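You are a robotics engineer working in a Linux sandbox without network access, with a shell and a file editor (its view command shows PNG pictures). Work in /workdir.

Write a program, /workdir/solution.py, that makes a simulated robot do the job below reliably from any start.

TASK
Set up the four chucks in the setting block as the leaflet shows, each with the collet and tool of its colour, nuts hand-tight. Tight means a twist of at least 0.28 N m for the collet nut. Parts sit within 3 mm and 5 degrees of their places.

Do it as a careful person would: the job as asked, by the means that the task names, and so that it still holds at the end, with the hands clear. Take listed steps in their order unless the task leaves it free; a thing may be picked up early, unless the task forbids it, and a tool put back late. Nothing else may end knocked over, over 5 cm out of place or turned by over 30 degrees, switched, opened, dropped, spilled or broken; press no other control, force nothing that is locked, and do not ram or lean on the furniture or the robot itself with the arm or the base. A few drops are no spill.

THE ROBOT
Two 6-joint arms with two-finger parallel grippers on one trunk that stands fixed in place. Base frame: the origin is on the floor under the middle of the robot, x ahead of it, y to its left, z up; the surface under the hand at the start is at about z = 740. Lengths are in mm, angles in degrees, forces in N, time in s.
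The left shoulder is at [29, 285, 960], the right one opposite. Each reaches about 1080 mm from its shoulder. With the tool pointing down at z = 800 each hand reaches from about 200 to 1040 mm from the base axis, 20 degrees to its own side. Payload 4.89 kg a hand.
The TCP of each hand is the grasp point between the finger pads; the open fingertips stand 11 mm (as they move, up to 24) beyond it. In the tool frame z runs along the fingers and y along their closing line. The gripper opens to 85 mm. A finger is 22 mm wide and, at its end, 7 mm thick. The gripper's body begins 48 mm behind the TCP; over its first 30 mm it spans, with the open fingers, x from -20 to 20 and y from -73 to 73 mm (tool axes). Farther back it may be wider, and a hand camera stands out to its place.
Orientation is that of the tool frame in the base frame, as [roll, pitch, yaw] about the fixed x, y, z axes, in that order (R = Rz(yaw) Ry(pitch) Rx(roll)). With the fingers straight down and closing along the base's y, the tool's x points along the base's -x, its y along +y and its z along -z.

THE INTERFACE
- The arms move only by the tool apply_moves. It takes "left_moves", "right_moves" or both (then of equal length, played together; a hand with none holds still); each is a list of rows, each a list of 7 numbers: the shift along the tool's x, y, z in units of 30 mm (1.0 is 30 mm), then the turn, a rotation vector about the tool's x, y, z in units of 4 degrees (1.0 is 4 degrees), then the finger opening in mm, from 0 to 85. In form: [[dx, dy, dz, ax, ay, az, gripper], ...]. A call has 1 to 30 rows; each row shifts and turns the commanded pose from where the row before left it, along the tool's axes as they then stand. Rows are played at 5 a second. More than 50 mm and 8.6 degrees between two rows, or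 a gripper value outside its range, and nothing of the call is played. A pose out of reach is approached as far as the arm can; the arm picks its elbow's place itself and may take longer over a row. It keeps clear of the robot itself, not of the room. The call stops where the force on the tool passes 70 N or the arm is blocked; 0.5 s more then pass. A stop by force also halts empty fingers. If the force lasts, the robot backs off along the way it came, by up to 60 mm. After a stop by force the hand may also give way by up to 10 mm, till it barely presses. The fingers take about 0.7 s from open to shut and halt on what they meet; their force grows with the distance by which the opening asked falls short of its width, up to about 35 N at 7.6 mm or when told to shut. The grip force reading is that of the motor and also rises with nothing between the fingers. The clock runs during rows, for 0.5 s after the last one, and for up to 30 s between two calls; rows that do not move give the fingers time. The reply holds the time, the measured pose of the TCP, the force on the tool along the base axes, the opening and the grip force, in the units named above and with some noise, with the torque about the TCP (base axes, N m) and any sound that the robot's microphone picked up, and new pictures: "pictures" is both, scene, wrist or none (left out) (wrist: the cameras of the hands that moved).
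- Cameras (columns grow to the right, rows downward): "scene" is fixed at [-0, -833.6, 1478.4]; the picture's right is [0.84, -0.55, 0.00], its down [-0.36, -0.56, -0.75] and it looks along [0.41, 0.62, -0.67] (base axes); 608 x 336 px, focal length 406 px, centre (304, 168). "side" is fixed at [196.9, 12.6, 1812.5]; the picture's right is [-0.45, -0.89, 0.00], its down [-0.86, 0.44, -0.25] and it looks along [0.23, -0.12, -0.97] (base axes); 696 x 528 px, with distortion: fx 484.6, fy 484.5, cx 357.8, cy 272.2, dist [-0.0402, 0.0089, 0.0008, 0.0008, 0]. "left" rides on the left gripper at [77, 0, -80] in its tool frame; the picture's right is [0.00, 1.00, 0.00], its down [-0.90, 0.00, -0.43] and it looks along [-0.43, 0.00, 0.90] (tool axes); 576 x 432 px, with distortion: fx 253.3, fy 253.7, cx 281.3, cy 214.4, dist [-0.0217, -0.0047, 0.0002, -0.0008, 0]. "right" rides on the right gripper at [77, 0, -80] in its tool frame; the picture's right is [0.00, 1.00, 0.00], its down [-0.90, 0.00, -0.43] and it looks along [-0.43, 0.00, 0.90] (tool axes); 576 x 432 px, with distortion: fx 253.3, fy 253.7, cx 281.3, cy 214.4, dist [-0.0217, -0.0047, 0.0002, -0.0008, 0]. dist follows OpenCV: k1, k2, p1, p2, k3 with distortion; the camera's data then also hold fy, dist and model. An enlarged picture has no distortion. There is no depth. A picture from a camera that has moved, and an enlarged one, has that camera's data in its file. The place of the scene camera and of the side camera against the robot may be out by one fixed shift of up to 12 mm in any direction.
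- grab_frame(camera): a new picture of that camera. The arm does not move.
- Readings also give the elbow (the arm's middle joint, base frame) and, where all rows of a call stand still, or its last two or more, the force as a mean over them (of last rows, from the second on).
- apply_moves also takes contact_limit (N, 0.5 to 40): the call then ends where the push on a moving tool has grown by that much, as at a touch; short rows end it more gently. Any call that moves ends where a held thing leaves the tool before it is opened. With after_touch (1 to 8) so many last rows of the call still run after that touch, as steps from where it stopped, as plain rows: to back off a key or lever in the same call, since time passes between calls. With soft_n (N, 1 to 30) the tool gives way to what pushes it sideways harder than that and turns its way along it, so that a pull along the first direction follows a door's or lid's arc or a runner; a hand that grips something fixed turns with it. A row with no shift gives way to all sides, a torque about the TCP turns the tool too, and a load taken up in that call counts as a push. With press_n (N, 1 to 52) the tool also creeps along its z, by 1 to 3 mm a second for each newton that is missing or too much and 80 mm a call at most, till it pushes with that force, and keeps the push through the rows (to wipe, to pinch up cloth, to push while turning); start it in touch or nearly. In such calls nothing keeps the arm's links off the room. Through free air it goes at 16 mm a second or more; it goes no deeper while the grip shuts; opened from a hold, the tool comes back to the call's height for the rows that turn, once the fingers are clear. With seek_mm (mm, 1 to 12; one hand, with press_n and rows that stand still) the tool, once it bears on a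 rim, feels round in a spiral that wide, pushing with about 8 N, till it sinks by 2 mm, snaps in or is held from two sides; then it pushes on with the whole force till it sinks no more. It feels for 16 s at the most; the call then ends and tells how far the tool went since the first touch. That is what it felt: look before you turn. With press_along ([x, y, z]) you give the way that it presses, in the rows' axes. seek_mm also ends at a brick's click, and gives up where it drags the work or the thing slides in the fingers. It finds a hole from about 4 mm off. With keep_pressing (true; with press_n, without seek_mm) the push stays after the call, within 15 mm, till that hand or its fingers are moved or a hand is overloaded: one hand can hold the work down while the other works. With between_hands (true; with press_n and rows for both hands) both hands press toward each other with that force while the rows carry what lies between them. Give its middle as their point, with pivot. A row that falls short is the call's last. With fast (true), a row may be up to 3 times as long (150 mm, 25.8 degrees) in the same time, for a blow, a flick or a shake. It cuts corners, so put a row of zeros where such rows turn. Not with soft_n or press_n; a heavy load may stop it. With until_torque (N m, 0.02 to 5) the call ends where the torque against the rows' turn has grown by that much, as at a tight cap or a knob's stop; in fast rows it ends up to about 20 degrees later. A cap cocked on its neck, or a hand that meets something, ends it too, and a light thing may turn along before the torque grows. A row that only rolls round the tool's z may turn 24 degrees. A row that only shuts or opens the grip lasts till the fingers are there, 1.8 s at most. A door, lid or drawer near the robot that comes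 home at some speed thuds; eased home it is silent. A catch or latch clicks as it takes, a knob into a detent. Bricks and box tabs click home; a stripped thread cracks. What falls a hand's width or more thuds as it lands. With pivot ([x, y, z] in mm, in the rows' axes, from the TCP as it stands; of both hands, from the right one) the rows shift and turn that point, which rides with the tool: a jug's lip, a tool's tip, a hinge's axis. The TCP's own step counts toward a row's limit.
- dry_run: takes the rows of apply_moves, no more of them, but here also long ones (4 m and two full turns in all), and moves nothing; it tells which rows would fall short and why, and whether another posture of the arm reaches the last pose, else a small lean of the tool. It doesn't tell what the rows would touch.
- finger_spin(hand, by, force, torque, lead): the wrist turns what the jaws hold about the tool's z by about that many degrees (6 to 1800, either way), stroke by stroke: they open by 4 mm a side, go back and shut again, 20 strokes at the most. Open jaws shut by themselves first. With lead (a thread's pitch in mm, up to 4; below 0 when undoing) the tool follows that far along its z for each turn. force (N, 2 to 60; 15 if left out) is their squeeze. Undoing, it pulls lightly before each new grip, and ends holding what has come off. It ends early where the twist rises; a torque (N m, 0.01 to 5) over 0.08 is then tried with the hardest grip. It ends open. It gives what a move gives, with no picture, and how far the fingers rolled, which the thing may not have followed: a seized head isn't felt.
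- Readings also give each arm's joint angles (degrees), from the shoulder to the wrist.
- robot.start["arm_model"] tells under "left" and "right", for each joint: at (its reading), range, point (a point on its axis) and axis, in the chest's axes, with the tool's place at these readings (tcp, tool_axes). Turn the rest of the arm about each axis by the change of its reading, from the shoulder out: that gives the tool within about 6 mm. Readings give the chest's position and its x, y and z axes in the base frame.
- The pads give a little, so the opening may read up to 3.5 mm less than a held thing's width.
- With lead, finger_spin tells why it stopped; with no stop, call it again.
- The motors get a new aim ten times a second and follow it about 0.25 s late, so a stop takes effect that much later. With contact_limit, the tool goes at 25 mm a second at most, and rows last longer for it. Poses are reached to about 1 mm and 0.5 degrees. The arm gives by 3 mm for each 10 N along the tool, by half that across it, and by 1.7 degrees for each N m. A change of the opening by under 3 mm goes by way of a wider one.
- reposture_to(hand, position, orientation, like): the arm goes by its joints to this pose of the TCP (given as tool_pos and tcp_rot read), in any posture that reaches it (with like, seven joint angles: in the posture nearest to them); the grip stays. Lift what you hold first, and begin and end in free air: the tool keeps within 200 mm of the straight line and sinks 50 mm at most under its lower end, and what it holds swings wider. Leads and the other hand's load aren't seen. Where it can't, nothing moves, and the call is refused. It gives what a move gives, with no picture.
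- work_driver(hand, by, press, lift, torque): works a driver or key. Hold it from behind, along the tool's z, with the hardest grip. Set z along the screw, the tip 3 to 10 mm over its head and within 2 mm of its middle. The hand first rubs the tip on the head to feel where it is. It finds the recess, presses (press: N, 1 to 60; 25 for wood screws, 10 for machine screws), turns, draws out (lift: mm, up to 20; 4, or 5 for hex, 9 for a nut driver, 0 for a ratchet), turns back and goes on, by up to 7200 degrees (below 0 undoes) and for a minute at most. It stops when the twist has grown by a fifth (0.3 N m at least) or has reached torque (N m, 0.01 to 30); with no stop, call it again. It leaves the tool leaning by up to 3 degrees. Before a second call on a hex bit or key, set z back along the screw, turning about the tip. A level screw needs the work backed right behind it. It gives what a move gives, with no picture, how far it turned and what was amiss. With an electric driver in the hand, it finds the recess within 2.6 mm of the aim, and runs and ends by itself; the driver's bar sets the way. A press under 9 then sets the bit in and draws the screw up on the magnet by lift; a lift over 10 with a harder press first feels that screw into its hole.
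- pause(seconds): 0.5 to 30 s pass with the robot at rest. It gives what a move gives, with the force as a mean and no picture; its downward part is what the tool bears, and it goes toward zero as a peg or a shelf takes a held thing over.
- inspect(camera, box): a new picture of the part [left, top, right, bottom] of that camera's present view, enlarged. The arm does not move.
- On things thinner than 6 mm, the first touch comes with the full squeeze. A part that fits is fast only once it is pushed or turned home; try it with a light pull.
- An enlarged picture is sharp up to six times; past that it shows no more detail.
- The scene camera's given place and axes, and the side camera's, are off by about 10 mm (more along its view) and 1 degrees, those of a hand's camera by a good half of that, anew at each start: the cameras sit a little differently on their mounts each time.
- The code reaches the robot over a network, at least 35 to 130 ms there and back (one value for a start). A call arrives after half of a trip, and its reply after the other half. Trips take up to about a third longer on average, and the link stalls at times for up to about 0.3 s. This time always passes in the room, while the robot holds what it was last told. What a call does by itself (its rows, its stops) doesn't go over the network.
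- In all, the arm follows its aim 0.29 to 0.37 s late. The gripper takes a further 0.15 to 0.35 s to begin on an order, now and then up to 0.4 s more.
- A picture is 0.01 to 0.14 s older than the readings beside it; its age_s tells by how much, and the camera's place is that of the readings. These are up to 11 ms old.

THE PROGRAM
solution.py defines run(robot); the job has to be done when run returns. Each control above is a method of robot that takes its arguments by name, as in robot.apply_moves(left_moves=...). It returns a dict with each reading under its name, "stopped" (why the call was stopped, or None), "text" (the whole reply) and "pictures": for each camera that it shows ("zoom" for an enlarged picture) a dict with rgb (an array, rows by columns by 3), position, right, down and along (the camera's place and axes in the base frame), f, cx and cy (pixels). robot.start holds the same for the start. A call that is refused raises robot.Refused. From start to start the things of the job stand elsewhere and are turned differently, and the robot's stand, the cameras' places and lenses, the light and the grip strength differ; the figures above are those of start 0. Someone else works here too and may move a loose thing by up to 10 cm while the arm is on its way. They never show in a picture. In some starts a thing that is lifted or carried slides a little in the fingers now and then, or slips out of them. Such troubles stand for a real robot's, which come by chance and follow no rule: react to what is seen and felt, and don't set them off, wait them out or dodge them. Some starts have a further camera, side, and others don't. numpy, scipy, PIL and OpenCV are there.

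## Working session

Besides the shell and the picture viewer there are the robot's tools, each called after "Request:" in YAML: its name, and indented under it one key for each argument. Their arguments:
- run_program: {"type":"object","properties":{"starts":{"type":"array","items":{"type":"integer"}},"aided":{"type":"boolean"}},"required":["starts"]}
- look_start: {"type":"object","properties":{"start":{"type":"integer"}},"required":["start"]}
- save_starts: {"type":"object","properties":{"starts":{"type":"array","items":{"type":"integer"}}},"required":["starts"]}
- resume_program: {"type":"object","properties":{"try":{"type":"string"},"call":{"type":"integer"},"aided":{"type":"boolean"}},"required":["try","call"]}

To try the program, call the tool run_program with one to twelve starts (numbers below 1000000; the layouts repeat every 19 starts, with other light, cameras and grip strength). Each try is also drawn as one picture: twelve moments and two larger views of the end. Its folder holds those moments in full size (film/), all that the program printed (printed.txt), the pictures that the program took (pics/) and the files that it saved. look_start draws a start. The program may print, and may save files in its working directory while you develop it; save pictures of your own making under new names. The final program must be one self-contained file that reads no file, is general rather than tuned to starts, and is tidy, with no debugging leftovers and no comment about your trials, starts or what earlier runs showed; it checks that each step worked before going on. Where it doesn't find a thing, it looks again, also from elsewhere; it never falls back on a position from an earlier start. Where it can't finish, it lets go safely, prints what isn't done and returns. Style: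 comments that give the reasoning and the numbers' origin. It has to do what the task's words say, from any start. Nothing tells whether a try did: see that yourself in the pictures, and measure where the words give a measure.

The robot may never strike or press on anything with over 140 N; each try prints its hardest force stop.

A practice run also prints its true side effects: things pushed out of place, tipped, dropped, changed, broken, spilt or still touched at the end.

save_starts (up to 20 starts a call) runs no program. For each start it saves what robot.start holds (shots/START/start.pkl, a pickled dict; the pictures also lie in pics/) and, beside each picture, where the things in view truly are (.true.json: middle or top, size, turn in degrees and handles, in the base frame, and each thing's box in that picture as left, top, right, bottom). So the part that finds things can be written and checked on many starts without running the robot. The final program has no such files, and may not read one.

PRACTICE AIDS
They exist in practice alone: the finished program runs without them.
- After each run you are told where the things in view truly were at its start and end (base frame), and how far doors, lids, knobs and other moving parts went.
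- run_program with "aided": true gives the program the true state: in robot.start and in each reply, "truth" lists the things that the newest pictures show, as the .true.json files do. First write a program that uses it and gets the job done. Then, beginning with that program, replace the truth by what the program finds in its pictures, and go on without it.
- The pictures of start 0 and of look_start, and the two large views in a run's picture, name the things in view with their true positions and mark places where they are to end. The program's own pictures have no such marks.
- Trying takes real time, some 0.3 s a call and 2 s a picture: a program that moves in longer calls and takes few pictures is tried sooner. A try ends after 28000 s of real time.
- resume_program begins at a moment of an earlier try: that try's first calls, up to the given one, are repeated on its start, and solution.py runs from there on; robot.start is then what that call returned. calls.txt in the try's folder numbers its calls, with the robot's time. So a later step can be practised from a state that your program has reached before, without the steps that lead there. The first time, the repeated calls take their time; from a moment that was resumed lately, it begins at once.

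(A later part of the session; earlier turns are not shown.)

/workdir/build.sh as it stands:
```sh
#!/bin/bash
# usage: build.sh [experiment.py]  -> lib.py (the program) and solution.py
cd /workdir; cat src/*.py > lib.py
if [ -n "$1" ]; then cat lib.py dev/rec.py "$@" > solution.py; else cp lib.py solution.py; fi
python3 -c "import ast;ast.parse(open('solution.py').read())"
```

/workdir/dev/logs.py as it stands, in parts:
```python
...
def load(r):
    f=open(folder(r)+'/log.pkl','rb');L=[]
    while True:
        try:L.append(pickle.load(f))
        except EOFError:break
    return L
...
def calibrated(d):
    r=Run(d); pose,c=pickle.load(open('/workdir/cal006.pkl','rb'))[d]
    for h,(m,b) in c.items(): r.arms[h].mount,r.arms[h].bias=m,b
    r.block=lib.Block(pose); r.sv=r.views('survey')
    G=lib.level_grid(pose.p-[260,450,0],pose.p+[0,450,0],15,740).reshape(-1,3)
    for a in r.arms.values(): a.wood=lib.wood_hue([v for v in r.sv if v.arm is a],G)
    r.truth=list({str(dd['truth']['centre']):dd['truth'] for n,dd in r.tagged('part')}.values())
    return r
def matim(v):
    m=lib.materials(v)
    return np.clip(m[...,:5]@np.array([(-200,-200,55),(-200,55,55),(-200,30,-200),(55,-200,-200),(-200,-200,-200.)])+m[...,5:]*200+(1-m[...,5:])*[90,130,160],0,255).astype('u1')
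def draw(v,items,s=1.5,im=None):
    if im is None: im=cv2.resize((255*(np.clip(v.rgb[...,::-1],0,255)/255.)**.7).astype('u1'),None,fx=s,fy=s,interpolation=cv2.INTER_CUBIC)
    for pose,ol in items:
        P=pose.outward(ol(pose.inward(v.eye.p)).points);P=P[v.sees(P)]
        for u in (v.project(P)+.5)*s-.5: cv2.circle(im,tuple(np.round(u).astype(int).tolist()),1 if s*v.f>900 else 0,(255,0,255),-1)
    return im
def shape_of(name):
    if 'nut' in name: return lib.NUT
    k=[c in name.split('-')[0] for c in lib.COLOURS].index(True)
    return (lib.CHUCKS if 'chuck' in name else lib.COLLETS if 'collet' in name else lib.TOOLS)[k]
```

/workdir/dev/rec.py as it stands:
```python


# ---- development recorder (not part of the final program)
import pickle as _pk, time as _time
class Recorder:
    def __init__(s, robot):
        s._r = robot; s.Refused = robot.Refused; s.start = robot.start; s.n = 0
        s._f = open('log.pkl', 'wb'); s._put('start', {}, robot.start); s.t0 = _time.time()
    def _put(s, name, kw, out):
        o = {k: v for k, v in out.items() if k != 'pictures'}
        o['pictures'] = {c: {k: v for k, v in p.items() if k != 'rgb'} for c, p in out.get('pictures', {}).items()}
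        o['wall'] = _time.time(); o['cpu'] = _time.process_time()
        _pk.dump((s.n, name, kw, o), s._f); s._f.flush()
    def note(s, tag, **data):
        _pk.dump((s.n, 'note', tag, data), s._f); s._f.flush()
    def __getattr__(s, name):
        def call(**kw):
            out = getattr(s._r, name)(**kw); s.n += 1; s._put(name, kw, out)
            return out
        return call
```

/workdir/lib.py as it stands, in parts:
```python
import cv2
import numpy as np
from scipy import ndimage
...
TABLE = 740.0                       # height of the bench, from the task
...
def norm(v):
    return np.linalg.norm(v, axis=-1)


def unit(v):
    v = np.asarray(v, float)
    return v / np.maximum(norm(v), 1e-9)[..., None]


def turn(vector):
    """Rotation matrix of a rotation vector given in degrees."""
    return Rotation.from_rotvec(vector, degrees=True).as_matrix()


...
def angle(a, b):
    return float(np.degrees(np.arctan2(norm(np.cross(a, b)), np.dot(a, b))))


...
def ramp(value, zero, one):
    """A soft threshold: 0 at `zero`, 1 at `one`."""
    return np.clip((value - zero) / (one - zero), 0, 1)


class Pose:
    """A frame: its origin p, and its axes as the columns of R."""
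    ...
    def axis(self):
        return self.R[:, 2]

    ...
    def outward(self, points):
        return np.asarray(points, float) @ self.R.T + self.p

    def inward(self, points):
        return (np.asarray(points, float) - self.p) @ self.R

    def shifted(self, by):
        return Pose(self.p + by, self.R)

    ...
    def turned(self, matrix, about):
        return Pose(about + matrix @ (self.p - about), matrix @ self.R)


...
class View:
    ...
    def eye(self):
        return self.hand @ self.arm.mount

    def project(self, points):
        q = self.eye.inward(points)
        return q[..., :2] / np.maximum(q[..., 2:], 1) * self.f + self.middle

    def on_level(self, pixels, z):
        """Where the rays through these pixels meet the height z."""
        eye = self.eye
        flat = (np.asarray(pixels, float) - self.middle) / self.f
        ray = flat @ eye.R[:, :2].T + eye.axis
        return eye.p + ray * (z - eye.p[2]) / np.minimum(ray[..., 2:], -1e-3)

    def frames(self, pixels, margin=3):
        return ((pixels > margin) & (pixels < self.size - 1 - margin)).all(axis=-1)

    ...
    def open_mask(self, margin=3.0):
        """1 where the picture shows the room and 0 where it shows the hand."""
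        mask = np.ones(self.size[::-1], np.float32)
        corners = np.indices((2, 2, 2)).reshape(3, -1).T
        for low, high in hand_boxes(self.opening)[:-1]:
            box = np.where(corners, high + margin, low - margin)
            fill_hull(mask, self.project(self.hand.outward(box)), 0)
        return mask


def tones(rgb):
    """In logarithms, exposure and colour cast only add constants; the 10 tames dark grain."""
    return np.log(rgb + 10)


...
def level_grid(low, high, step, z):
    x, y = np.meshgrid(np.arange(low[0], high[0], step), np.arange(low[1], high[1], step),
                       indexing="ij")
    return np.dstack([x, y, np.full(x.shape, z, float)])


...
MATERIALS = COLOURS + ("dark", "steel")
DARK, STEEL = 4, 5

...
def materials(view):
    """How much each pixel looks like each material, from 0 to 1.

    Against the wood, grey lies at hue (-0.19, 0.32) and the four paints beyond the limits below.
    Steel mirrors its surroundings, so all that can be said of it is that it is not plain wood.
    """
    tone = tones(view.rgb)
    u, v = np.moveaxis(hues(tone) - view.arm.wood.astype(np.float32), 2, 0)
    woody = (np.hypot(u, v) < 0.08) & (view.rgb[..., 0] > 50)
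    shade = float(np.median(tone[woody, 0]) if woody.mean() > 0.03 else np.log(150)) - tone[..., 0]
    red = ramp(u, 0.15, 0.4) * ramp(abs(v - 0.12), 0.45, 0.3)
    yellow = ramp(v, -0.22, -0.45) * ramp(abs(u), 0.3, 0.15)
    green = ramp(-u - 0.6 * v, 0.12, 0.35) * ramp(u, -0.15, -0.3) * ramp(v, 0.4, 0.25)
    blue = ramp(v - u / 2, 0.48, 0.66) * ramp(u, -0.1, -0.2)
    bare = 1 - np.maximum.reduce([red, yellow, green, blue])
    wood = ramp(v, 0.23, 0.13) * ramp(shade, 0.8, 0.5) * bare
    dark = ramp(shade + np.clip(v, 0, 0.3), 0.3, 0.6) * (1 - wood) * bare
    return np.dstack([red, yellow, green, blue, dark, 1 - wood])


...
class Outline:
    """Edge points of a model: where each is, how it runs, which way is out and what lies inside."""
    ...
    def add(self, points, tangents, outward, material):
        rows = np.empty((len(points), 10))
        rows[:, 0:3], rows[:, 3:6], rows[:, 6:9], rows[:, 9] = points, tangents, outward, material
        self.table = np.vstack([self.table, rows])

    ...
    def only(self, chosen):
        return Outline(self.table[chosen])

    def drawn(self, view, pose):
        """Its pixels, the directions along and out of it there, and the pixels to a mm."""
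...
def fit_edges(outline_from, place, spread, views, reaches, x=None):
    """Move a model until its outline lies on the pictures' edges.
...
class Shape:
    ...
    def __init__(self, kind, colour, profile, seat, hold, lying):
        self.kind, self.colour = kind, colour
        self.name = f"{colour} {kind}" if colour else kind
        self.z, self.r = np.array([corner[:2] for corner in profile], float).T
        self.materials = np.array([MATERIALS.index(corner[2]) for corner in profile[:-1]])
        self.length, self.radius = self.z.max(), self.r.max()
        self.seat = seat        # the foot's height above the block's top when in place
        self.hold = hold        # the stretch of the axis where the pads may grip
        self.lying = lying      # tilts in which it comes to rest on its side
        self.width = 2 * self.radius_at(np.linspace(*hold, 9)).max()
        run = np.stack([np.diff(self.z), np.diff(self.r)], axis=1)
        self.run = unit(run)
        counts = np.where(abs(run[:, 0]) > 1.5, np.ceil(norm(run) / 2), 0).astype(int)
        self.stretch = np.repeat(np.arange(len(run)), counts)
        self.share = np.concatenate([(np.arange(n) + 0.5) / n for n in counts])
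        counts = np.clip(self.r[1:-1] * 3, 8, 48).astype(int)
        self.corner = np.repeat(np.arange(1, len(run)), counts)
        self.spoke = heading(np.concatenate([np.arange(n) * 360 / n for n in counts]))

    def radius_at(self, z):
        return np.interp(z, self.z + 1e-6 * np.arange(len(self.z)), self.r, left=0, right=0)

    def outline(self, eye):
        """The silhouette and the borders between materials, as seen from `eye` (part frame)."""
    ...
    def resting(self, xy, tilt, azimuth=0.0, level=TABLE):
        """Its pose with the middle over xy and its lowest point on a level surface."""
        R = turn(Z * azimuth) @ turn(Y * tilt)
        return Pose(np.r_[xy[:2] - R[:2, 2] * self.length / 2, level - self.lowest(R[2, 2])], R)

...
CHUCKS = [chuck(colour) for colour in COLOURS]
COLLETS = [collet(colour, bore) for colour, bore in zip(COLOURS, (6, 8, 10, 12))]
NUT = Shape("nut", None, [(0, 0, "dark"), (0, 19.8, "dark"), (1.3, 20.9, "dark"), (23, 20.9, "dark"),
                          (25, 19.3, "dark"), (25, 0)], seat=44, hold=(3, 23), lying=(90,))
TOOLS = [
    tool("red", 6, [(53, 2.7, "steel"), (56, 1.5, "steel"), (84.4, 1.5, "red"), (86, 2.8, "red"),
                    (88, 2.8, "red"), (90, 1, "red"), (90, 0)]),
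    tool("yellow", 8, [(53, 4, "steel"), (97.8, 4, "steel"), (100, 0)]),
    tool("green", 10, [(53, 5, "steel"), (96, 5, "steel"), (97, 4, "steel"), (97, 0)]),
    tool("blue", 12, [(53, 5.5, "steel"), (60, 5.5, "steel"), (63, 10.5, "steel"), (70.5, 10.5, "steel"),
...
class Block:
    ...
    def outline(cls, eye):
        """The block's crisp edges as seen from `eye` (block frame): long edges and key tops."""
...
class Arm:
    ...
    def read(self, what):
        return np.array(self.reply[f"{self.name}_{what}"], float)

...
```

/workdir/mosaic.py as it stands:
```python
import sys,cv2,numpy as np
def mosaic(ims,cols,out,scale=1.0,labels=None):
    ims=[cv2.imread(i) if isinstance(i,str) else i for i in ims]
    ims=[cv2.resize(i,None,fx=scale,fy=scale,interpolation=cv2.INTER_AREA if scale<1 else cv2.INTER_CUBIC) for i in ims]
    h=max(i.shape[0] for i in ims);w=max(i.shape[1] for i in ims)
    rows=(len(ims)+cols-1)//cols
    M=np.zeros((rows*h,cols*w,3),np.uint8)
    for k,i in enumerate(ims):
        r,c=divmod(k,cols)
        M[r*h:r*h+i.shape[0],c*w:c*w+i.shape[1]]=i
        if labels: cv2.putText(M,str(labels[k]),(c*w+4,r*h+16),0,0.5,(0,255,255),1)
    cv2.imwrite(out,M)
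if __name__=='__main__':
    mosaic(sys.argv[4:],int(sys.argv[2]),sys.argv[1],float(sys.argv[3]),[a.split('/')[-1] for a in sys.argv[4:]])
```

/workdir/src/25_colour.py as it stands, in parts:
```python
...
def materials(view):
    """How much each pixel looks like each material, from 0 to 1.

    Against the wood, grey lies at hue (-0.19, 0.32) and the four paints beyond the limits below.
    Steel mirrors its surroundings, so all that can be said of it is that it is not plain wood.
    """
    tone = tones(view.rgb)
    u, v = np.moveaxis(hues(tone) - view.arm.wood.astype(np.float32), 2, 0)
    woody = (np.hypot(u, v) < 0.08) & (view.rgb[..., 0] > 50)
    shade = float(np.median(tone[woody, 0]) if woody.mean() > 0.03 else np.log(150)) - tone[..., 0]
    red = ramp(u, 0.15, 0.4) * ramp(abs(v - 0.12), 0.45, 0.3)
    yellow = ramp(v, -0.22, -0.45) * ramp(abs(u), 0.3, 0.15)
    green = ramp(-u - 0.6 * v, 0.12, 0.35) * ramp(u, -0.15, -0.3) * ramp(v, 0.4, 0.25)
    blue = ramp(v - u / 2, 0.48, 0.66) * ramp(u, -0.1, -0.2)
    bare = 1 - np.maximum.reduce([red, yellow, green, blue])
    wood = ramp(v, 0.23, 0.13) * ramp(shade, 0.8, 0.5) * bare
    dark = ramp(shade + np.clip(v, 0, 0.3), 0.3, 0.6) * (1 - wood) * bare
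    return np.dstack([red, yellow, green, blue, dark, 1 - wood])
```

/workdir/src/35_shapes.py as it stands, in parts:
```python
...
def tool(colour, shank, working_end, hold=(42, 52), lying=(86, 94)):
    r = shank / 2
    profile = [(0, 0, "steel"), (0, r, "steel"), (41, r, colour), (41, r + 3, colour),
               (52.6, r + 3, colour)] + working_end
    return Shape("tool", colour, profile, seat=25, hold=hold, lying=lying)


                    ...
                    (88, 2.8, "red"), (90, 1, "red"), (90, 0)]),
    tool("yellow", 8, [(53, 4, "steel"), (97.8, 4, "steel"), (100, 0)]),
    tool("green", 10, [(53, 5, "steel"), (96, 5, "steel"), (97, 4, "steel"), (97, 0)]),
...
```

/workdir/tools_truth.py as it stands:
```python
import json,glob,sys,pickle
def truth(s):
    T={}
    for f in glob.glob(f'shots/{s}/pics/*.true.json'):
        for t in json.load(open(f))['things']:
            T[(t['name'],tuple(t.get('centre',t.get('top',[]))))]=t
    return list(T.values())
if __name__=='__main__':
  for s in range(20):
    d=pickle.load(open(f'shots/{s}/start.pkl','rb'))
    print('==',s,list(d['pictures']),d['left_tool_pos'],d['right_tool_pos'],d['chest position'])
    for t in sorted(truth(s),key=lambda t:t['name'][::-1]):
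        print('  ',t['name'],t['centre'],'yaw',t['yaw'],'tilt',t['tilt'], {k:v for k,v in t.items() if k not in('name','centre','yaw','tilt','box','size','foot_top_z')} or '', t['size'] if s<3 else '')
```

View /workdir/v/a.png

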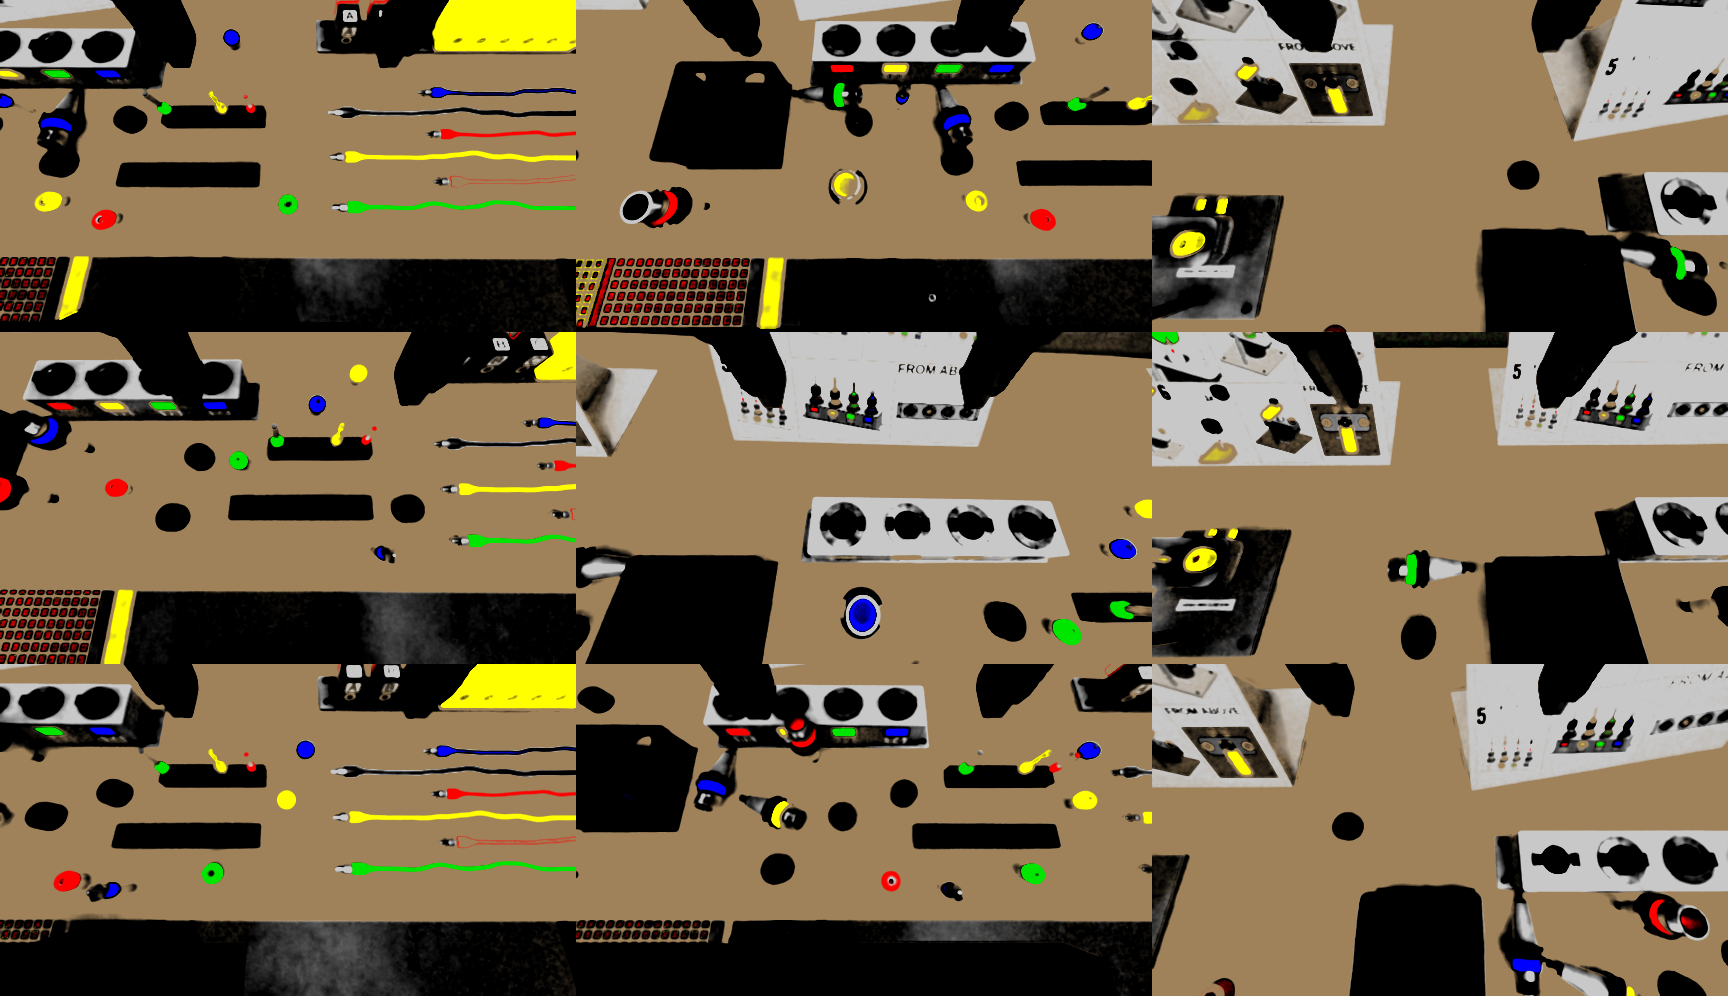

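```bash
cd /workdir && python3 - <<'EOF'
s=open('src/25_colour.py').read()
s=s.replace("wood = ramp(v, 0.23, 0.13) * ramp(shade, 0.8, 0.5) * bare","wood = ramp(abs(v + 0.07), 0.3, 0.2) * ramp(u, 0.25, 0.15) * ramp(shade, 0.8, 0.5) * bare")
s=s.replace("""    return np.dstack([red, yellow, green, blue, dark, 1 - wood])""","""    return np.dstack([red, yellow, green, blue, dark, 1 - wood, view.open_mask()]).astype(np.float32)""")
s=s.replace("DARK, STEEL = 4, 5","DARK, STEEL, IN_SIGHT = 4, 5, 6").replace("looks like each material, from 0 to 1.","looks like each material, from 0 to 1, and last whether it shows the room.")
open('src/25_colour.py','w').write(s)
s=open('src/20_view.py').read()
s=s.replace("    def project(self, points):","""    @cached_property
    def looks(self):
        return materials(self)

    def project(self, points):""")
s=s.replace("        mask = np.ones(self.size[::-1], np.float32)\n","        mask = np.pad(np.ones(self.size[::-1] - 4, np.float32), 2)\n")
open('src/20_view.py','w').write(s)
s=open('src/10_base.py').read()
s=s.replace("import cv2\n","from functools import cached_property\nfrom itertools import product\n\nimport cv2\n",1)
open('src/10_base.py','w').write(s)
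s=open('src/35_shapes.py').read()
s=s.replace("""        run = np.stack(""","""        self.mark = self.materials.min()        # what it is spotted by: its colour, or being dark
        marked = np.flatnonzero(self.materials[:-1] == self.mark)[0]
        self.mark_height = (self.z[marked] + self.z[marked + 2]) / 2 if colour else self.length / 2
        run = np.stack(""")
s=s.replace('''"""Its pose with the middle over xy and''','''"""Its pose with the mark over xy and''').replace("R[:2, 2] * self.length / 2, level","R[:2, 2] * self.mark_height, level")
open('src/35_shapes.py','w').write(s)
EOF
cat > src/42_search.py <<'EOF'


# ---------------------------------------------------------------- finding loose parts

def agreement(view, outline, pose, shifts=np.zeros((1, 3)), copies=1):
    """How well a view bears an outline out, for each shift and each of the outline's copies.

    Returns the support and the count of its points, apart for coloured, dark and steel edges.
    """
    pixels, _, across, scale = outline.drawn(view, pose)
    middle = pose.outward(outline.points.mean(axis=0))
    pixels = pixels + (view.project(middle + shifts) - view.project(middle))[:, None]

    def probe(distance):
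        x, y = np.moveaxis(np.clip(pixels + distance * across + 0.5, 0, view.size - 1).astype(int), 2, 0)
        return [view.looks[y, x, channel] for channel in (outline.materials, STEEL, IN_SIGHT)]

    # Blur widens each blob by about a pixel, so the outer probe stands farther off.
    inner, _, seen = probe(-max(1, 1.5 * scale))
    outer, cluttered, seen_too = probe(1 + max(1.5, 2.5 * scale))
    group = np.maximum(outline.materials - DARK + 1, 0)
    # Grey against grey neither proves nor disproves an edge.
    support = inner * np.where(group == 0, 1 - outer, 1 - 0.65 * cluttered)
    sums = np.stack([support, 0 * support + 1])[..., None] * (seen * seen_too)[..., None] * np.eye(3)[group]
    return sums.reshape(2, len(shifts), copies, -1, 3).sum(axis=3)


def overall(support, count):
    weight = ramp(count, 0, 8) * (1, 1, 0.5)
    return (weight * support / np.maximum(count, 1)).sum(axis=-1) / np.maximum(weight.sum(axis=-1), 1)


def likeness(shape, pose, views):
    return float(overall(*sum(agreement(view, shape.outline(pose.inward(view.eye.p)), pose)
                              for view in views))[0, 0])


def blobs(shape, view):
    """Middles of the patches that have the look and about the size of the shape's mark."""
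    mask = (view.looks[..., shape.mark] * view.looks[..., IN_SIGHT] > 0.5).astype(np.uint8)
    scale = view.f / (view.eye.p[2] - TABLE - 25)
    if not shape.colour:
        # A nut's patch can merge with other dark things, but stays a bulge of its own.
        depth = cv2.distanceTransform(ndimage.binary_fill_holes(mask).astype(np.uint8), cv2.DIST_L2, 5) / scale
        peak = depth >= ndimage.maximum_filter(depth, int(14 * scale))
        mask = (peak & (depth > 8) & (depth < 36)).astype(np.uint8)
    _, _, stats, middles = cv2.connectedComponentsWithStats(mask)
    area = stats[1:, cv2.CC_STAT_AREA] / (scale * 2 * shape.radius_at(shape.mark_height)) ** 2
    return middles[1:][(area > (0.07 if shape.colour else 0)) & (area < 4)]


def nearest_views(views, point, most):
    views = [view for view in views if view.frames(view.project(point), 12)
             and view.looks[(*view.project(point)[::-1].astype(int), IN_SIGHT)]]
    return sorted(views, key=lambda view: norm(view.eye.p - point) / view.f)[:most]


def refine(shape, pose, views, reaches, shift=4.0, lift=2.0, swivel=8.0, tip=4.0):
    """Fit a part's pose to the views; the last four say how far it may be out (mm, degrees)."""
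    mark = pose.outward(Z * shape.mark_height)
    across = unit(np.cross(Z, pose.axis) + 1e-6 * X)
    if abs(pose.axis[2]) > 0.9:
        swivel = tip

    def place(x):
        return pose.turned(turn(across * x[3] + np.cross(pose.axis, across) * x[4]), mark).shifted(x[:3])

    return fit_edges(shape.outline, place, (shift, shift, lift, tip, swivel), views, reaches)


def search(shape, views, allowed, level=TABLE):
    """Likely poses of a shape that rests at the given level, as (likeness, pose), best first."""
    reach = 16 if shape.kind == "chuck" else 5
    guesses = []
    for tilt in (0, 180, shape.lying[0]):
        if tilt == 180 and shape.kind == "tool":
            continue
        standing = tilt in (0, 180)
        azimuths = [0] if standing else np.arange(0, 360, 10)
        span, step = (reach, 2.5) if standing else (reach / 2, reach / 2)
        shifts = level_grid((-span, -span), (span + 1, span + 1), step, 0).reshape(-1, 3)
        height = shape.resting(0 * X, tilt, level=level).outward(Z * shape.mark_height)[2]
        seeds = np.vstack([view.on_level(blobs(shape, view), height) for view in views])
        seeds = seeds[allowed(seeds)]
        # A lying part looks much the same from anywhere above, so one fan of outlines serves.
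        fan = Outline()
        for pose in (shape.resting(0 * X, tilt, azimuth, level) for azimuth in azimuths):
            if not len(fan.table):
                top = shape.outline(pose.inward(Z * (level + 400)))
                top = top.only(slice(None, None, 1 + len(top.table) // 90))
            fan.add(pose.outward(top.points), top.tangents @ pose.R.T, top.outward @ pose.R.T, top.materials)
        while len(seeds):
            same = norm(seeds - seeds[0]) < 4 + reach / 2
            seed, seeds = seeds[same].mean(axis=0), seeds[~same]
            chosen, pose = nearest_views(views, seed, 4), shape.resting(seed, tilt, level=level)
            if len(chosen) < min(2, len(views)):
                continue
            scores = overall(*sum(
                agreement(view, shape.outline(pose.inward(view.eye.p)), pose, shifts) if standing else
                agreement(view, fan, Pose(seed * (1, 1, 0)), shifts, len(azimuths)) for view in chosen))
            i, j = np.unravel_index(scores.argmax(), scores.shape)
            guesses.append((scores[i, j], seed + shifts[i], tilt, azimuths[j]))

    found, tried = [], []
    for score, mark, tilt, azimuth in sorted(guesses, key=lambda guess: -guess[0]):
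        if score < 0.3 or len(tried) >= (5 if shape.colour else 14):
            break
        if any(norm(mark - other) < 6 and tilt == other_tilt for other, other_tilt in tried):
            continue
        tried.append((mark, tilt))
        chosen = nearest_views(views, mark, 5)
        standing = tilt in (0, 180)
        pose, _ = refine(shape, shape.resting(mark, tilt, azimuth, level), chosen, (5, 4, 3),
                         tip=0.5 if standing else 6)
        found.append((likeness(shape, pose, chosen), pose))
    return sorted(found, key=lambda item: -item[0])
EOF
./build.sh; cat > dev/t_search.py <<'EOF'
import sys;sys.path.insert(0,'dev')
from logs import *
from lib import *
import time
for d in sorted(glob.glob('runs/006*'))[int(sys.argv[1])::2]:
  r=calibrated(d);t0=time.time();o=[]
  allowed=lambda p:(abs(p-r.block.pose.p)[:,:2]<(310,600)).all(1)
  for sh in CHUCKS+COLLETS+TOOLS+[NUT]:
    F=search(sh,r.sv,allowed);T=[t for t in r.truth if shape_of(t['name']) is sh]
    def ok(p,t): return norm(p.outward(Z*sh.length/2)-t['centre'])<6 and (abs(angle(p.axis,Z)-t['tilt'])<12 or sh is NUT)
    bad=[(s,p) for s,p in F if not any(ok(p,t) for t in T)]
    good=[max([s for s,p in F if ok(p,t)],default=0) for t in T]
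    o.append('/'.join('%d'%(100*g) for g in good)+':%d'%(100*bad[0][0] if bad else 0)+('*' if bad and any(norm(bad[0][1].outward(Z*sh.length/2)-t['centre'])<50 for t in T) else '')+('!!' if good and min(good)<(bad[0][0] if bad else 0)+.05 else ''))
  print(d[9:],*o,'%.1fs'%(time.time()-t0),flush=True)
EOF
export OMP_NUM_THREADS=1; python3 dev/t_search.py 0 & python3 dev/t_search.py 1; wait
```

```text
start10 55:43* 48:49!! 64:29 57:31 72:49* 72:45* 86:40 62:37* 64:31 55:60!! 66:61!! 36:38!! 73/83/59/58:63!! 12.0s
start0 54:29 42:31 58:23* 58:16* 69:45* 73:46* 61:29* 56:39* 63:38 51:67!! 62:49 0:32!! 77/80/74/76:54 12.1s
start13 56:31 58:30 61:37 67:18 79:51* 80:43* 75:48* 61:33* 66:35 55:67!! 65:31 26:35!! 55/66/55/64:58!! 13.8s
start11 53:35 45:31 61:20* 0:43!! 79:48* 69:41* 69:41* 69:40* 67:38 56:65!! 62:60!! 0:43!! 81/70/65/64:62!! 14.1s
start15 50:29 45:33 61:21 61:31 71:46* 64:42* 74:35* 54:36* 57:31 46:68!! 62:30 0:39!! 0/56/60/60:55!! 11.8s
start14 56:34 46:33 69:31 61:31 75:50* 74:48* 69:29* 56:36* 66:34 58:68!! 65:33 21:33!! 67/79/61/71:55 13.7s
start17 57:52!! 47:32 71:31 61:29 69:37* 81:44* 80:37 84:43* 64:29 51:67!! 63:29 26:40!! 70/79/65/84:56 12.0s
start16 49:33 35:41!! 69:27 64:27 75:40* 72:46* 67:47* 75:36* 66:25 53:69!! 64:30 46:35 60/65/0/60:60!! 14.8s
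start2 56:47* 45:30 65:35 64:41* 76:42* 68:46 76:51* 71:43* 64:32 49:65!! 66:60 0:37!! 63/79/54/70:52!! 13.8s
start18 58:29 45:45*!! 69:27 55:19 72:46* 80:46* 73:39* 66:35 56:33 44:73!! 63:30 26:39!! 68/61/70/64:53 13.8s
start4 51:39 49:44 62:14 60:21 76:43* 74:48* 74:39* 67:30* 64:32 59:49 63:31 0:37!! 70/58/70/62:57!! 13.7s
start3 51:32 58:33 60:48* 62:32 74:46* 73:37 84:46* 60:35* 60:27 48:67!! 59:33 0:38!! 52/61/62/63:58!! 13.2s
```

```bash
cd /workdir && cat > dev/t_s2.py <<'EOF'
import sys;sys.path.insert(0,'dev')
from logs import *
from lib import *
from mosaic import mosaic
ims=[];lab=[]
for s,sh,tr in eval(sys.argv[1]):
  r=calibrated(f'runs/006_start{s}')
  allowed=lambda p:(abs(p-r.block.pose.p)[:,:2]<(310,600)).all(1)
  T=[t for t in r.truth if shape_of(t['name']) is sh]
  if tr>=0: p=Pose(np.array(T[tr]['centre'])-Z*sh.length/2)
  else: p=[p for _,p in search(sh,r.sv,allowed) if tr==-2 or all(norm(p.outward(Z*sh.length/2)-t['centre'])>6 for t in T)][0]
  c=p.outward(Z*sh.mark_height);V=nearest_views(r.sv,c,5)
  for v in (V*5)[:4]:
    u=(v.project(c)*3).astype(int)+90;a=agreement(v,sh.outline(p.inward(v.eye.p)),p)[:,0,0]
    for base in(None,cv2.resize(matim(v),None,fx=3,fy=3,interpolation=cv2.INTER_NEAREST)):
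        ims.append(np.pad(draw(v,[(p,sh.outline)] if base is not None else [],3,base),((90,90),(90,90),(0,0)))[u[1]-90:u[1]+90,u[0]-90:u[0]+90]);lab.append('' if base is not None else str((100*a[0]/(a[1]+1e-3)).astype(int)))
mosaic(ims,8,'v/a.png',1,lab)
EOF
python3 dev/t_s2.py "[(15,NUT,0),(15,NUT,-1),(16,NUT,2),(0,TOOLS[3],0),(3,TOOLS[3],0),(16,CHUCKS[1],0),(11,CHUCKS[3],-2),(10,TOOLS[2],-1)]"
```

```text
Traceback (most recent call last):
  File "/workdir/dev/t_s2.py", line 15, in <module>
    for base in(None,cv2.resize(matim(v),None,fx=3,fy=3,interpolation=cv2.INTER_NEAREST)):
                                ~~~~~^^^
  File "/workdir/dev/logs.py", line 47, in matim
    return np.clip(m[...,:5]@np.array([(-200,-200,55),(-200,55,55),(-200,30,-200),(55,-200,-200),(-200,-200,-200.)])+m[...,5:]*200+(1-m[...,5:])*[90,130,160],0,255).astype('u1')
                   ~~~~~~~~~~~~~~~~~~~~~~~~~~~~~~~~~~~~~~~~~~~~~~~~~~~~~~~~~~~~~~~~~~~~~~~~~~~~~~~~~~~~~~~~~~~~~~~~~^~~~~~~~~~~~~~
ValueError: operands could not be broadcast together with shapes (432,576,3) (432,576,2) 
```

View /workdir/v/a.png

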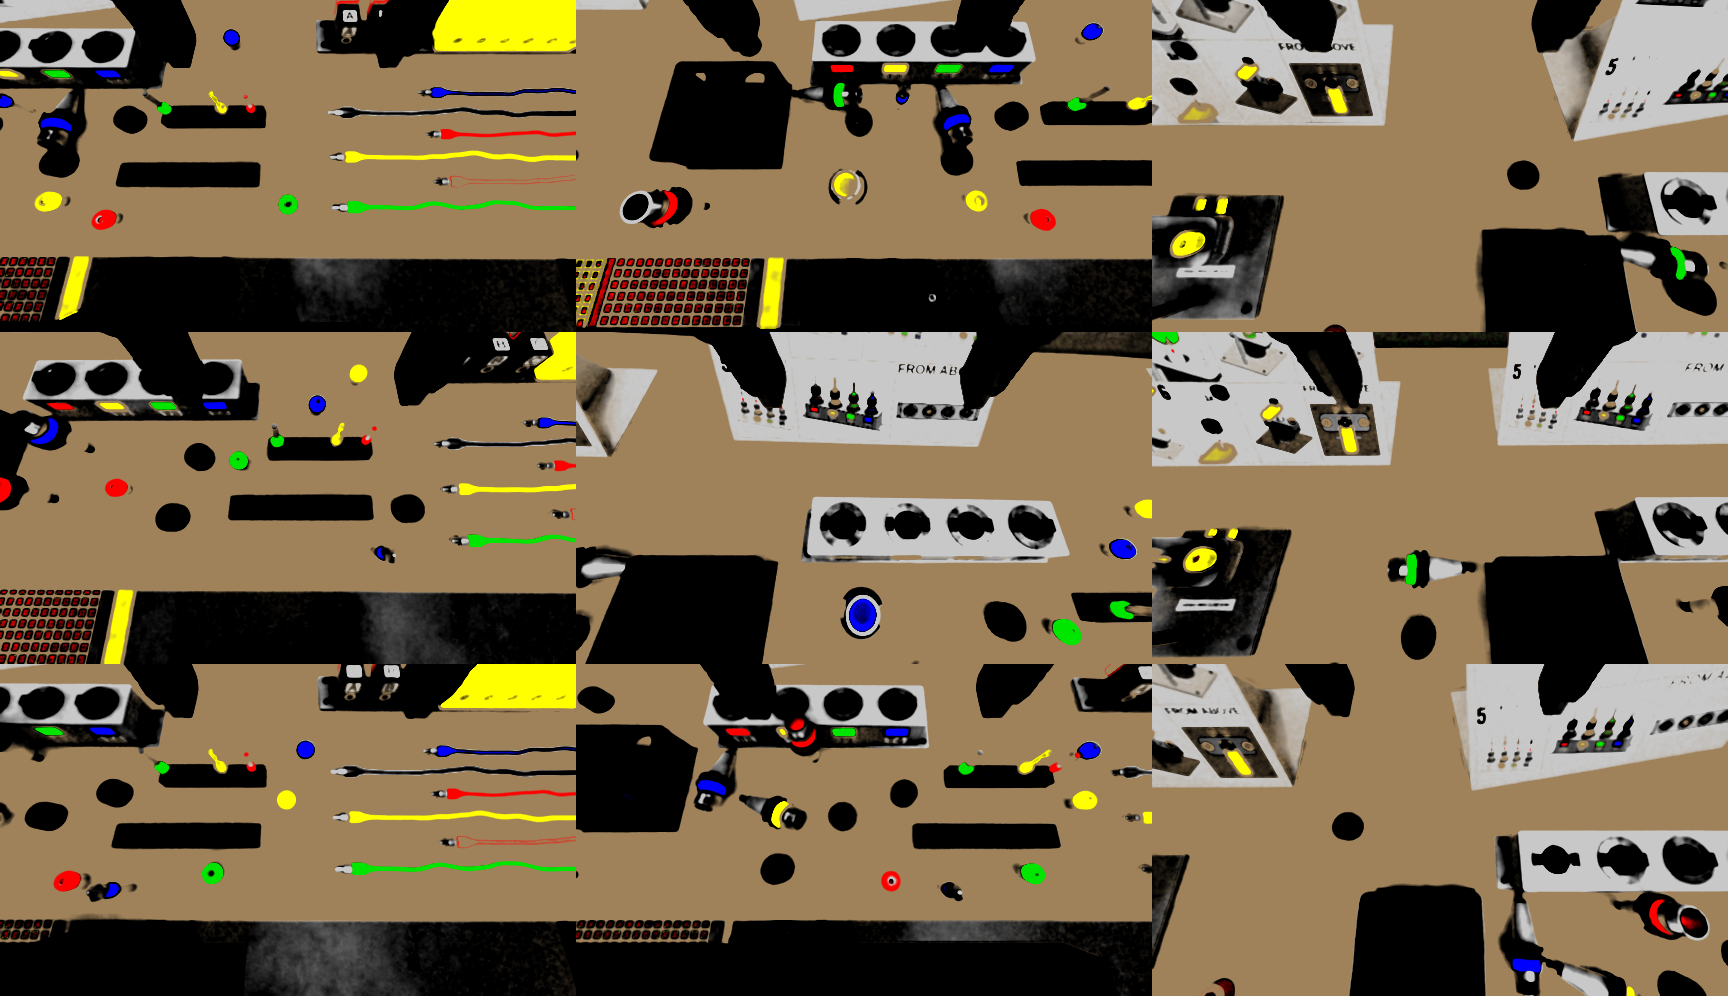

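```bash
cd /workdir && sed -i 's/    m=lib.materials(v)$/    m=lib.materials(v)[...,:6]/' dev/logs.py && rm v/a.png && python3 dev/t_s2.py "[(15,NUT,0),(15,NUT,-1),(16,NUT,2),(0,TOOLS[3],0),(3,TOOLS[3],0),(16,CHUCKS[1],0),(11,CHUCKS[3],-2),(10,TOOLS[2],-1)]"
```

```text
(no output)
```

View /workdir/v/a.png

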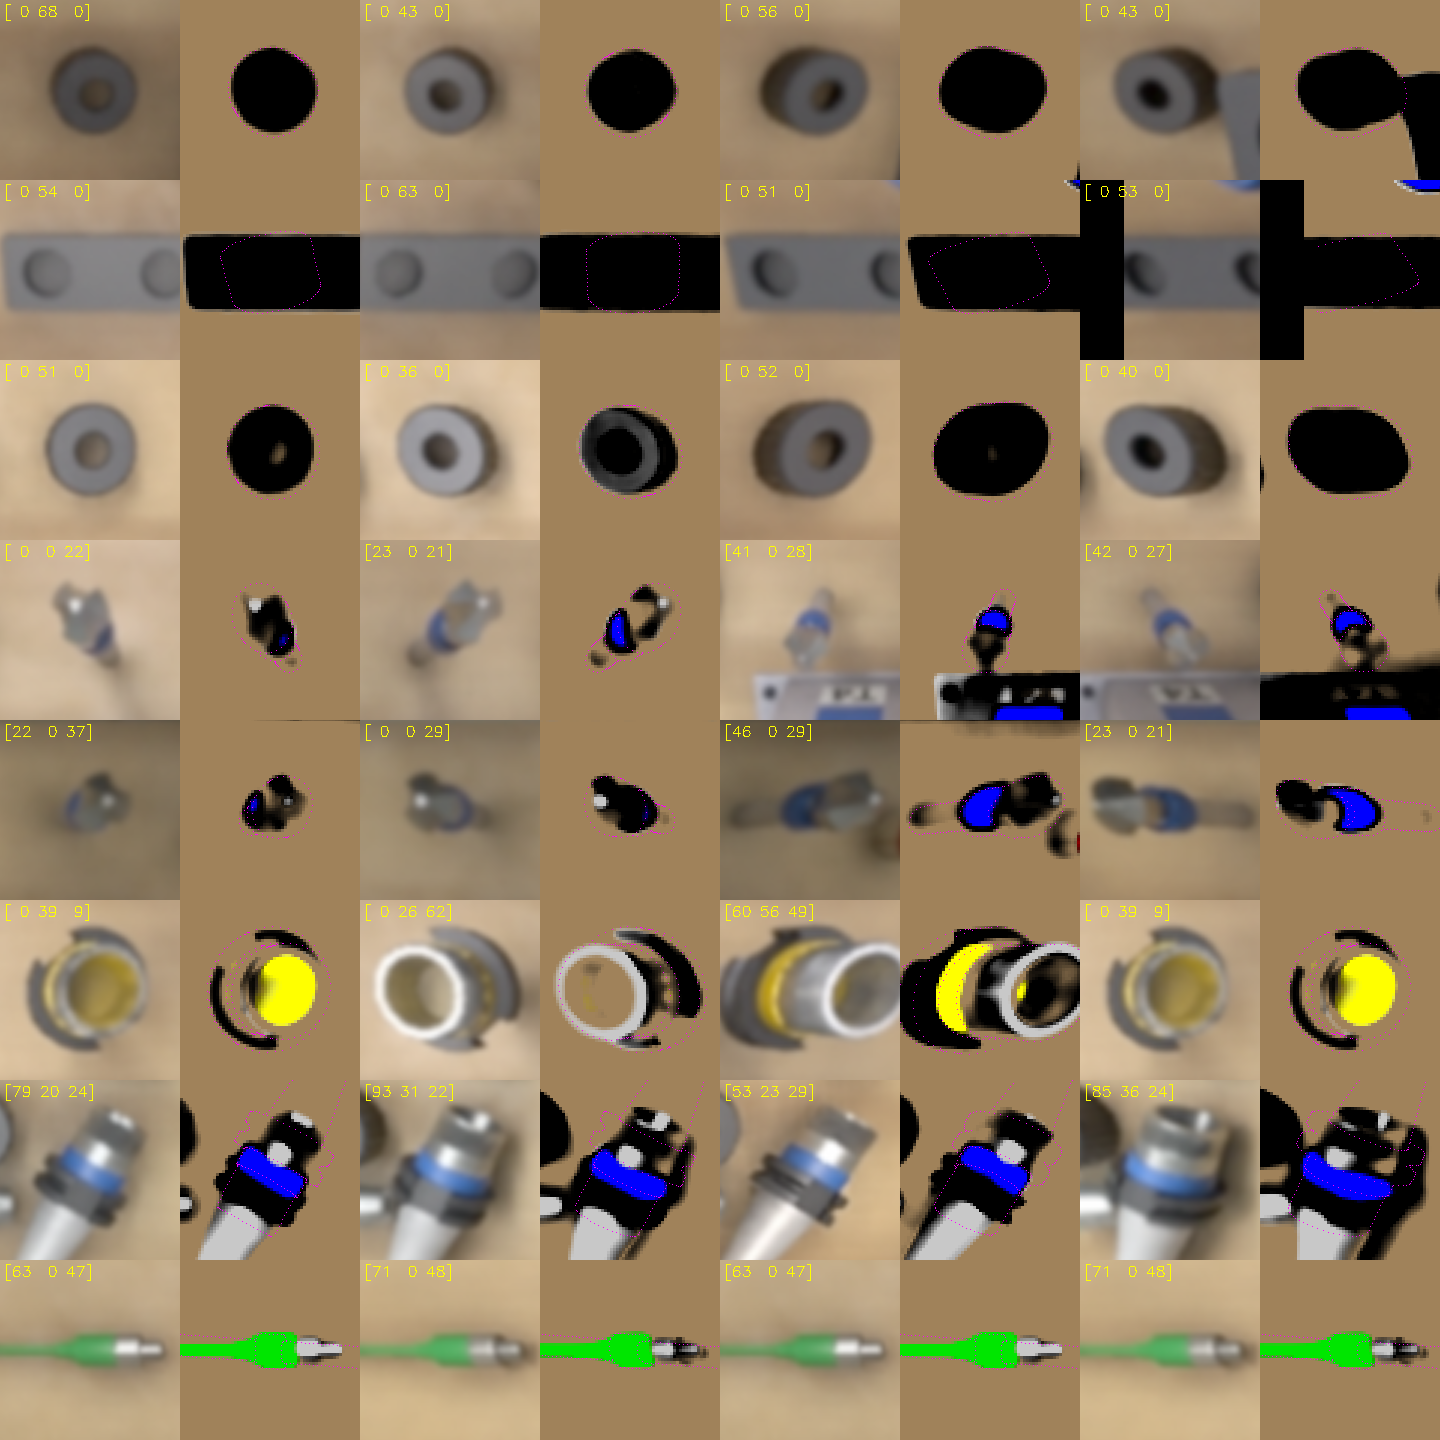

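```bash
cd /workdir && python3 - <<'EOF'
s=open('src/25_colour.py').read()
s=s.replace("DARK, STEEL, IN_SIGHT = 4, 5, 6","DARK, STEEL, WOOD, IN_SIGHT = 4, 5, 6, 7")
s=s.replace("dark, 1 - wood, view.open_mask()]).astype","dark, steel, wood, view.open_mask()]).astype")
s=s.replace("    dark = ramp(shade + np.clip(v, 0, 0.3), 0.3, 0.6) * (1 - wood) * bare\n","    dark = ramp(shade + np.clip(v, 0, 0.3), 0.25, 0.5) * (1 - wood) * bare\n    steel = bare - wood / 2\n")
s=s.replace("blue = ramp(v - u / 2, 0.48, 0.66)","blue = ramp(v - u / 2, 0.46, 0.6)")
s=s.replace("Steel mirrors its surroundings, so all that can be said of it is that it is not plain wood.","Steel mirrors its surroundings, so it may well look like wood.")
open('src/25_colour.py','w').write(s)
s=open('src/42_search.py').read()
a=s.index("        return [view.looks[y, x, channel]"); b=s.index("    sums = np.stack")
s=s[:a]+'''        return [view.looks[y, x, k] for k in (outline.materials, WOOD, IN_SIGHT)] + [tones(view.rgb[y, x])]

    inner, _, seen, tone = probe(-max(1.8, 1.5 * scale))
    outer, wood, seen_too, other_tone = probe(max(2.2, 2 * scale))
    group = np.maximum(outline.materials - DARK + 1, 0)
    # A grey edge counts for most against the wood, since fixtures are full of grey edges.
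    edge = ramp(norm(tone - other_tone), 0.06, 0.25) * (1 + wood) / 2
    support = inner * np.where(group == 0, 1 - outer, edge)
'''+s[b:]
s=s.replace('''    sums = np.stack([support, 0 * support + 1])[..., None] * (seen * seen_too)[..., None] * np.eye(3)[group]
    return sums.reshape(2, len(shifts), copies, -1, 3).sum(axis=3)''','''    sums = (np.stack([support, 0 * support + 1]) * seen * seen_too).reshape(2, len(shifts), copies, -1)
    return sums @ np.eye(3)[group[:sums.shape[3]]]''')
s=s.replace("for tilt in (0, 180, shape.lying[0]):","for tilt in (0, 180) + shape.lying:")
s=s.replace("nearest_views(views, seed, 4)","nearest_views(views, seed, 6 if standing else 3)").replace("nearest_views(views, mark, 5)","nearest_views(views, mark, 6)")
s=s.replace("""        if any(norm(mark - other) < 6 and tilt == other_tilt for other, other_tilt in tried):
            continue
        tried.append((mark, tilt))""","""        pose = shape.resting(mark, tilt, azimuth, level)
        # Which way up a nut is shows only from near by.
        if any(norm(mark - other) < 12 and (angle(pose.axis, axis) < 40 or not shape.colour)
               for other, axis in tried):
            continue
        tried.append((mark, pose.axis))""")
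s=s.replace("""        pose, _ = refine(shape, shape.resting(mark, tilt, azimuth, level), chosen, (5, 4, 3),
                         tip=0.5 if standing else 6)""","""        pose, _ = refine(shape, pose, chosen, (5, 4, 3), tip=0.5 if standing else 6)""").replace("else 14)","else 8)")
open('src/42_search.py','w').write(s)
s=open('src/35_shapes.py').read()
s=s.replace('''tool("yellow", 8, [(53, 4, "steel"), (97.8, 4, "steel"), (100, 0)]),''','''tool("yellow", 8, [(53, 4, "yellow"), (97.8, 4, "yellow"), (100, 0)]),''')
open('src/35_shapes.py','w').write(s)
EOF
./build.sh;export OMP_NUM_THREADS=1; python3 dev/t_search.py 0 & python3 dev/t_search.py 1; wait
```

```text
start0 60:34 51:42 64:31 66:14 64:36* 64:48* 67:32 65:33* 67:32 57:74!! 66:42 55:34 96/97/89/89:52 17.1s
start10 59:48* 55:46 68:37 61:32 63:50* 58:39 67:47 68:31* 68:33 61:69!! 68:53 65:24 86/98/93/94:56 17.5s
start11 65:35 53:41 66:33 71:38 62:48* 60:38 70:38 68:38 70:34 60:74!! 66:56 55:36 96/95/89/93:52 19.9s
start13 65:37 74:40 63:0 68:28 63:53* 72:43 59:45* 69:34* 69:35 58:73!! 68:32 62:35 92/93/94/91:53 20.3s
start15 60:27 56:29 68:13 66:24* 70:40* 62:35* 60:0 69:39* 64:34 57:75!! 66:31 43:34 90/91/82/91:47 16.5s
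start14 61:36 52:30 72:31 64:45* 63:38* 61:36* 55:42* 66:39* 69:36 59:74!! 68:35 56:28 95/98/94/96:51 19.2s
start17 64:41 54:30 80:0 66:39 58:40* 64:36* 59:37* 69:35* 69:30 57:77!! 65:33 65:26 95/96/94/95:54 16.7s
start16 55:49* 43:37 80:23 71:24 65:37* 60:38 60:36* 75:31* 70:32 55:75!! 66:34 66:34 88/91/87/68:48 21.8s
start2 61:46* 51:35 66:38 65:45 68:39* 66:41 64:50* 65:41* 67:36 58:73!! 69:56 55:35 80/96/83/97:51 18.7s
start18 67:22 54:46* 78:30 59:25 66:41* 63:38 63:38* 62:31 65:36 55:74!! 66:33 61:33 92/92/93/82:50* 20.4s
start4 60:39 57:44 68:0 62:34 64:33 64:35 65:34* 61:29* 68:33 59:29 65:32 54:31 95/85/95/94:54 19.0s
start3 56:34 68:41 62:8* 60:34 71:39* 59:39 61:37* 63:37* 66:27 55:74!! 63:33 53:38 86/93/92/94:52 18.0s
```

```bash
cd /workdir && python3 - <<'EOF'
import tools_truth as T,json,glob,numpy as np,sys
sys.path.insert(0,'dev')
from logs import *
print({t['name'] for s in range(19) for t in T.truth(s)})
seen=set()
for d in glob.glob('runs/0*'):
    try:L=load(d)
    except: continue
    ref=[t['centre'] for t in L[0][3].get('truth',[]) if 'drill' in t['name']]
    for n,name,kw,o in L:
        if name!='note':
            for t in o.get('truth',[]):
                k=(t['name'],tuple(t['centre']))
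                if ref and not any(w in t['name'] for w in('collet','ringed','collared')) and k not in seen: seen.add(k);print(d,t['name'],np.array(t['centre'])-ref[0]*np.array([1,1,0])-[90,296,0],t['size'],t['yaw'],t['tilt'],t.get('foot_top_z'))
EOF
```

```text
{'blue-ringed chuck', 'yellow-ringed chuck', 'blue collet', 'yellow-collared twist drill', 'green-ringed chuck', 'green collet', 'green-collared reamer', 'blue-collared countersink', 'yellow collet', 'collet nut', 'red-ringed chuck', 'red collet', 'red-collared touch stylus'}
runs/009_start1 leaflet [237. -56. 873.] [420.0, 193.0, 265.0] -77.0 0 [740.0, 1005.0]
```

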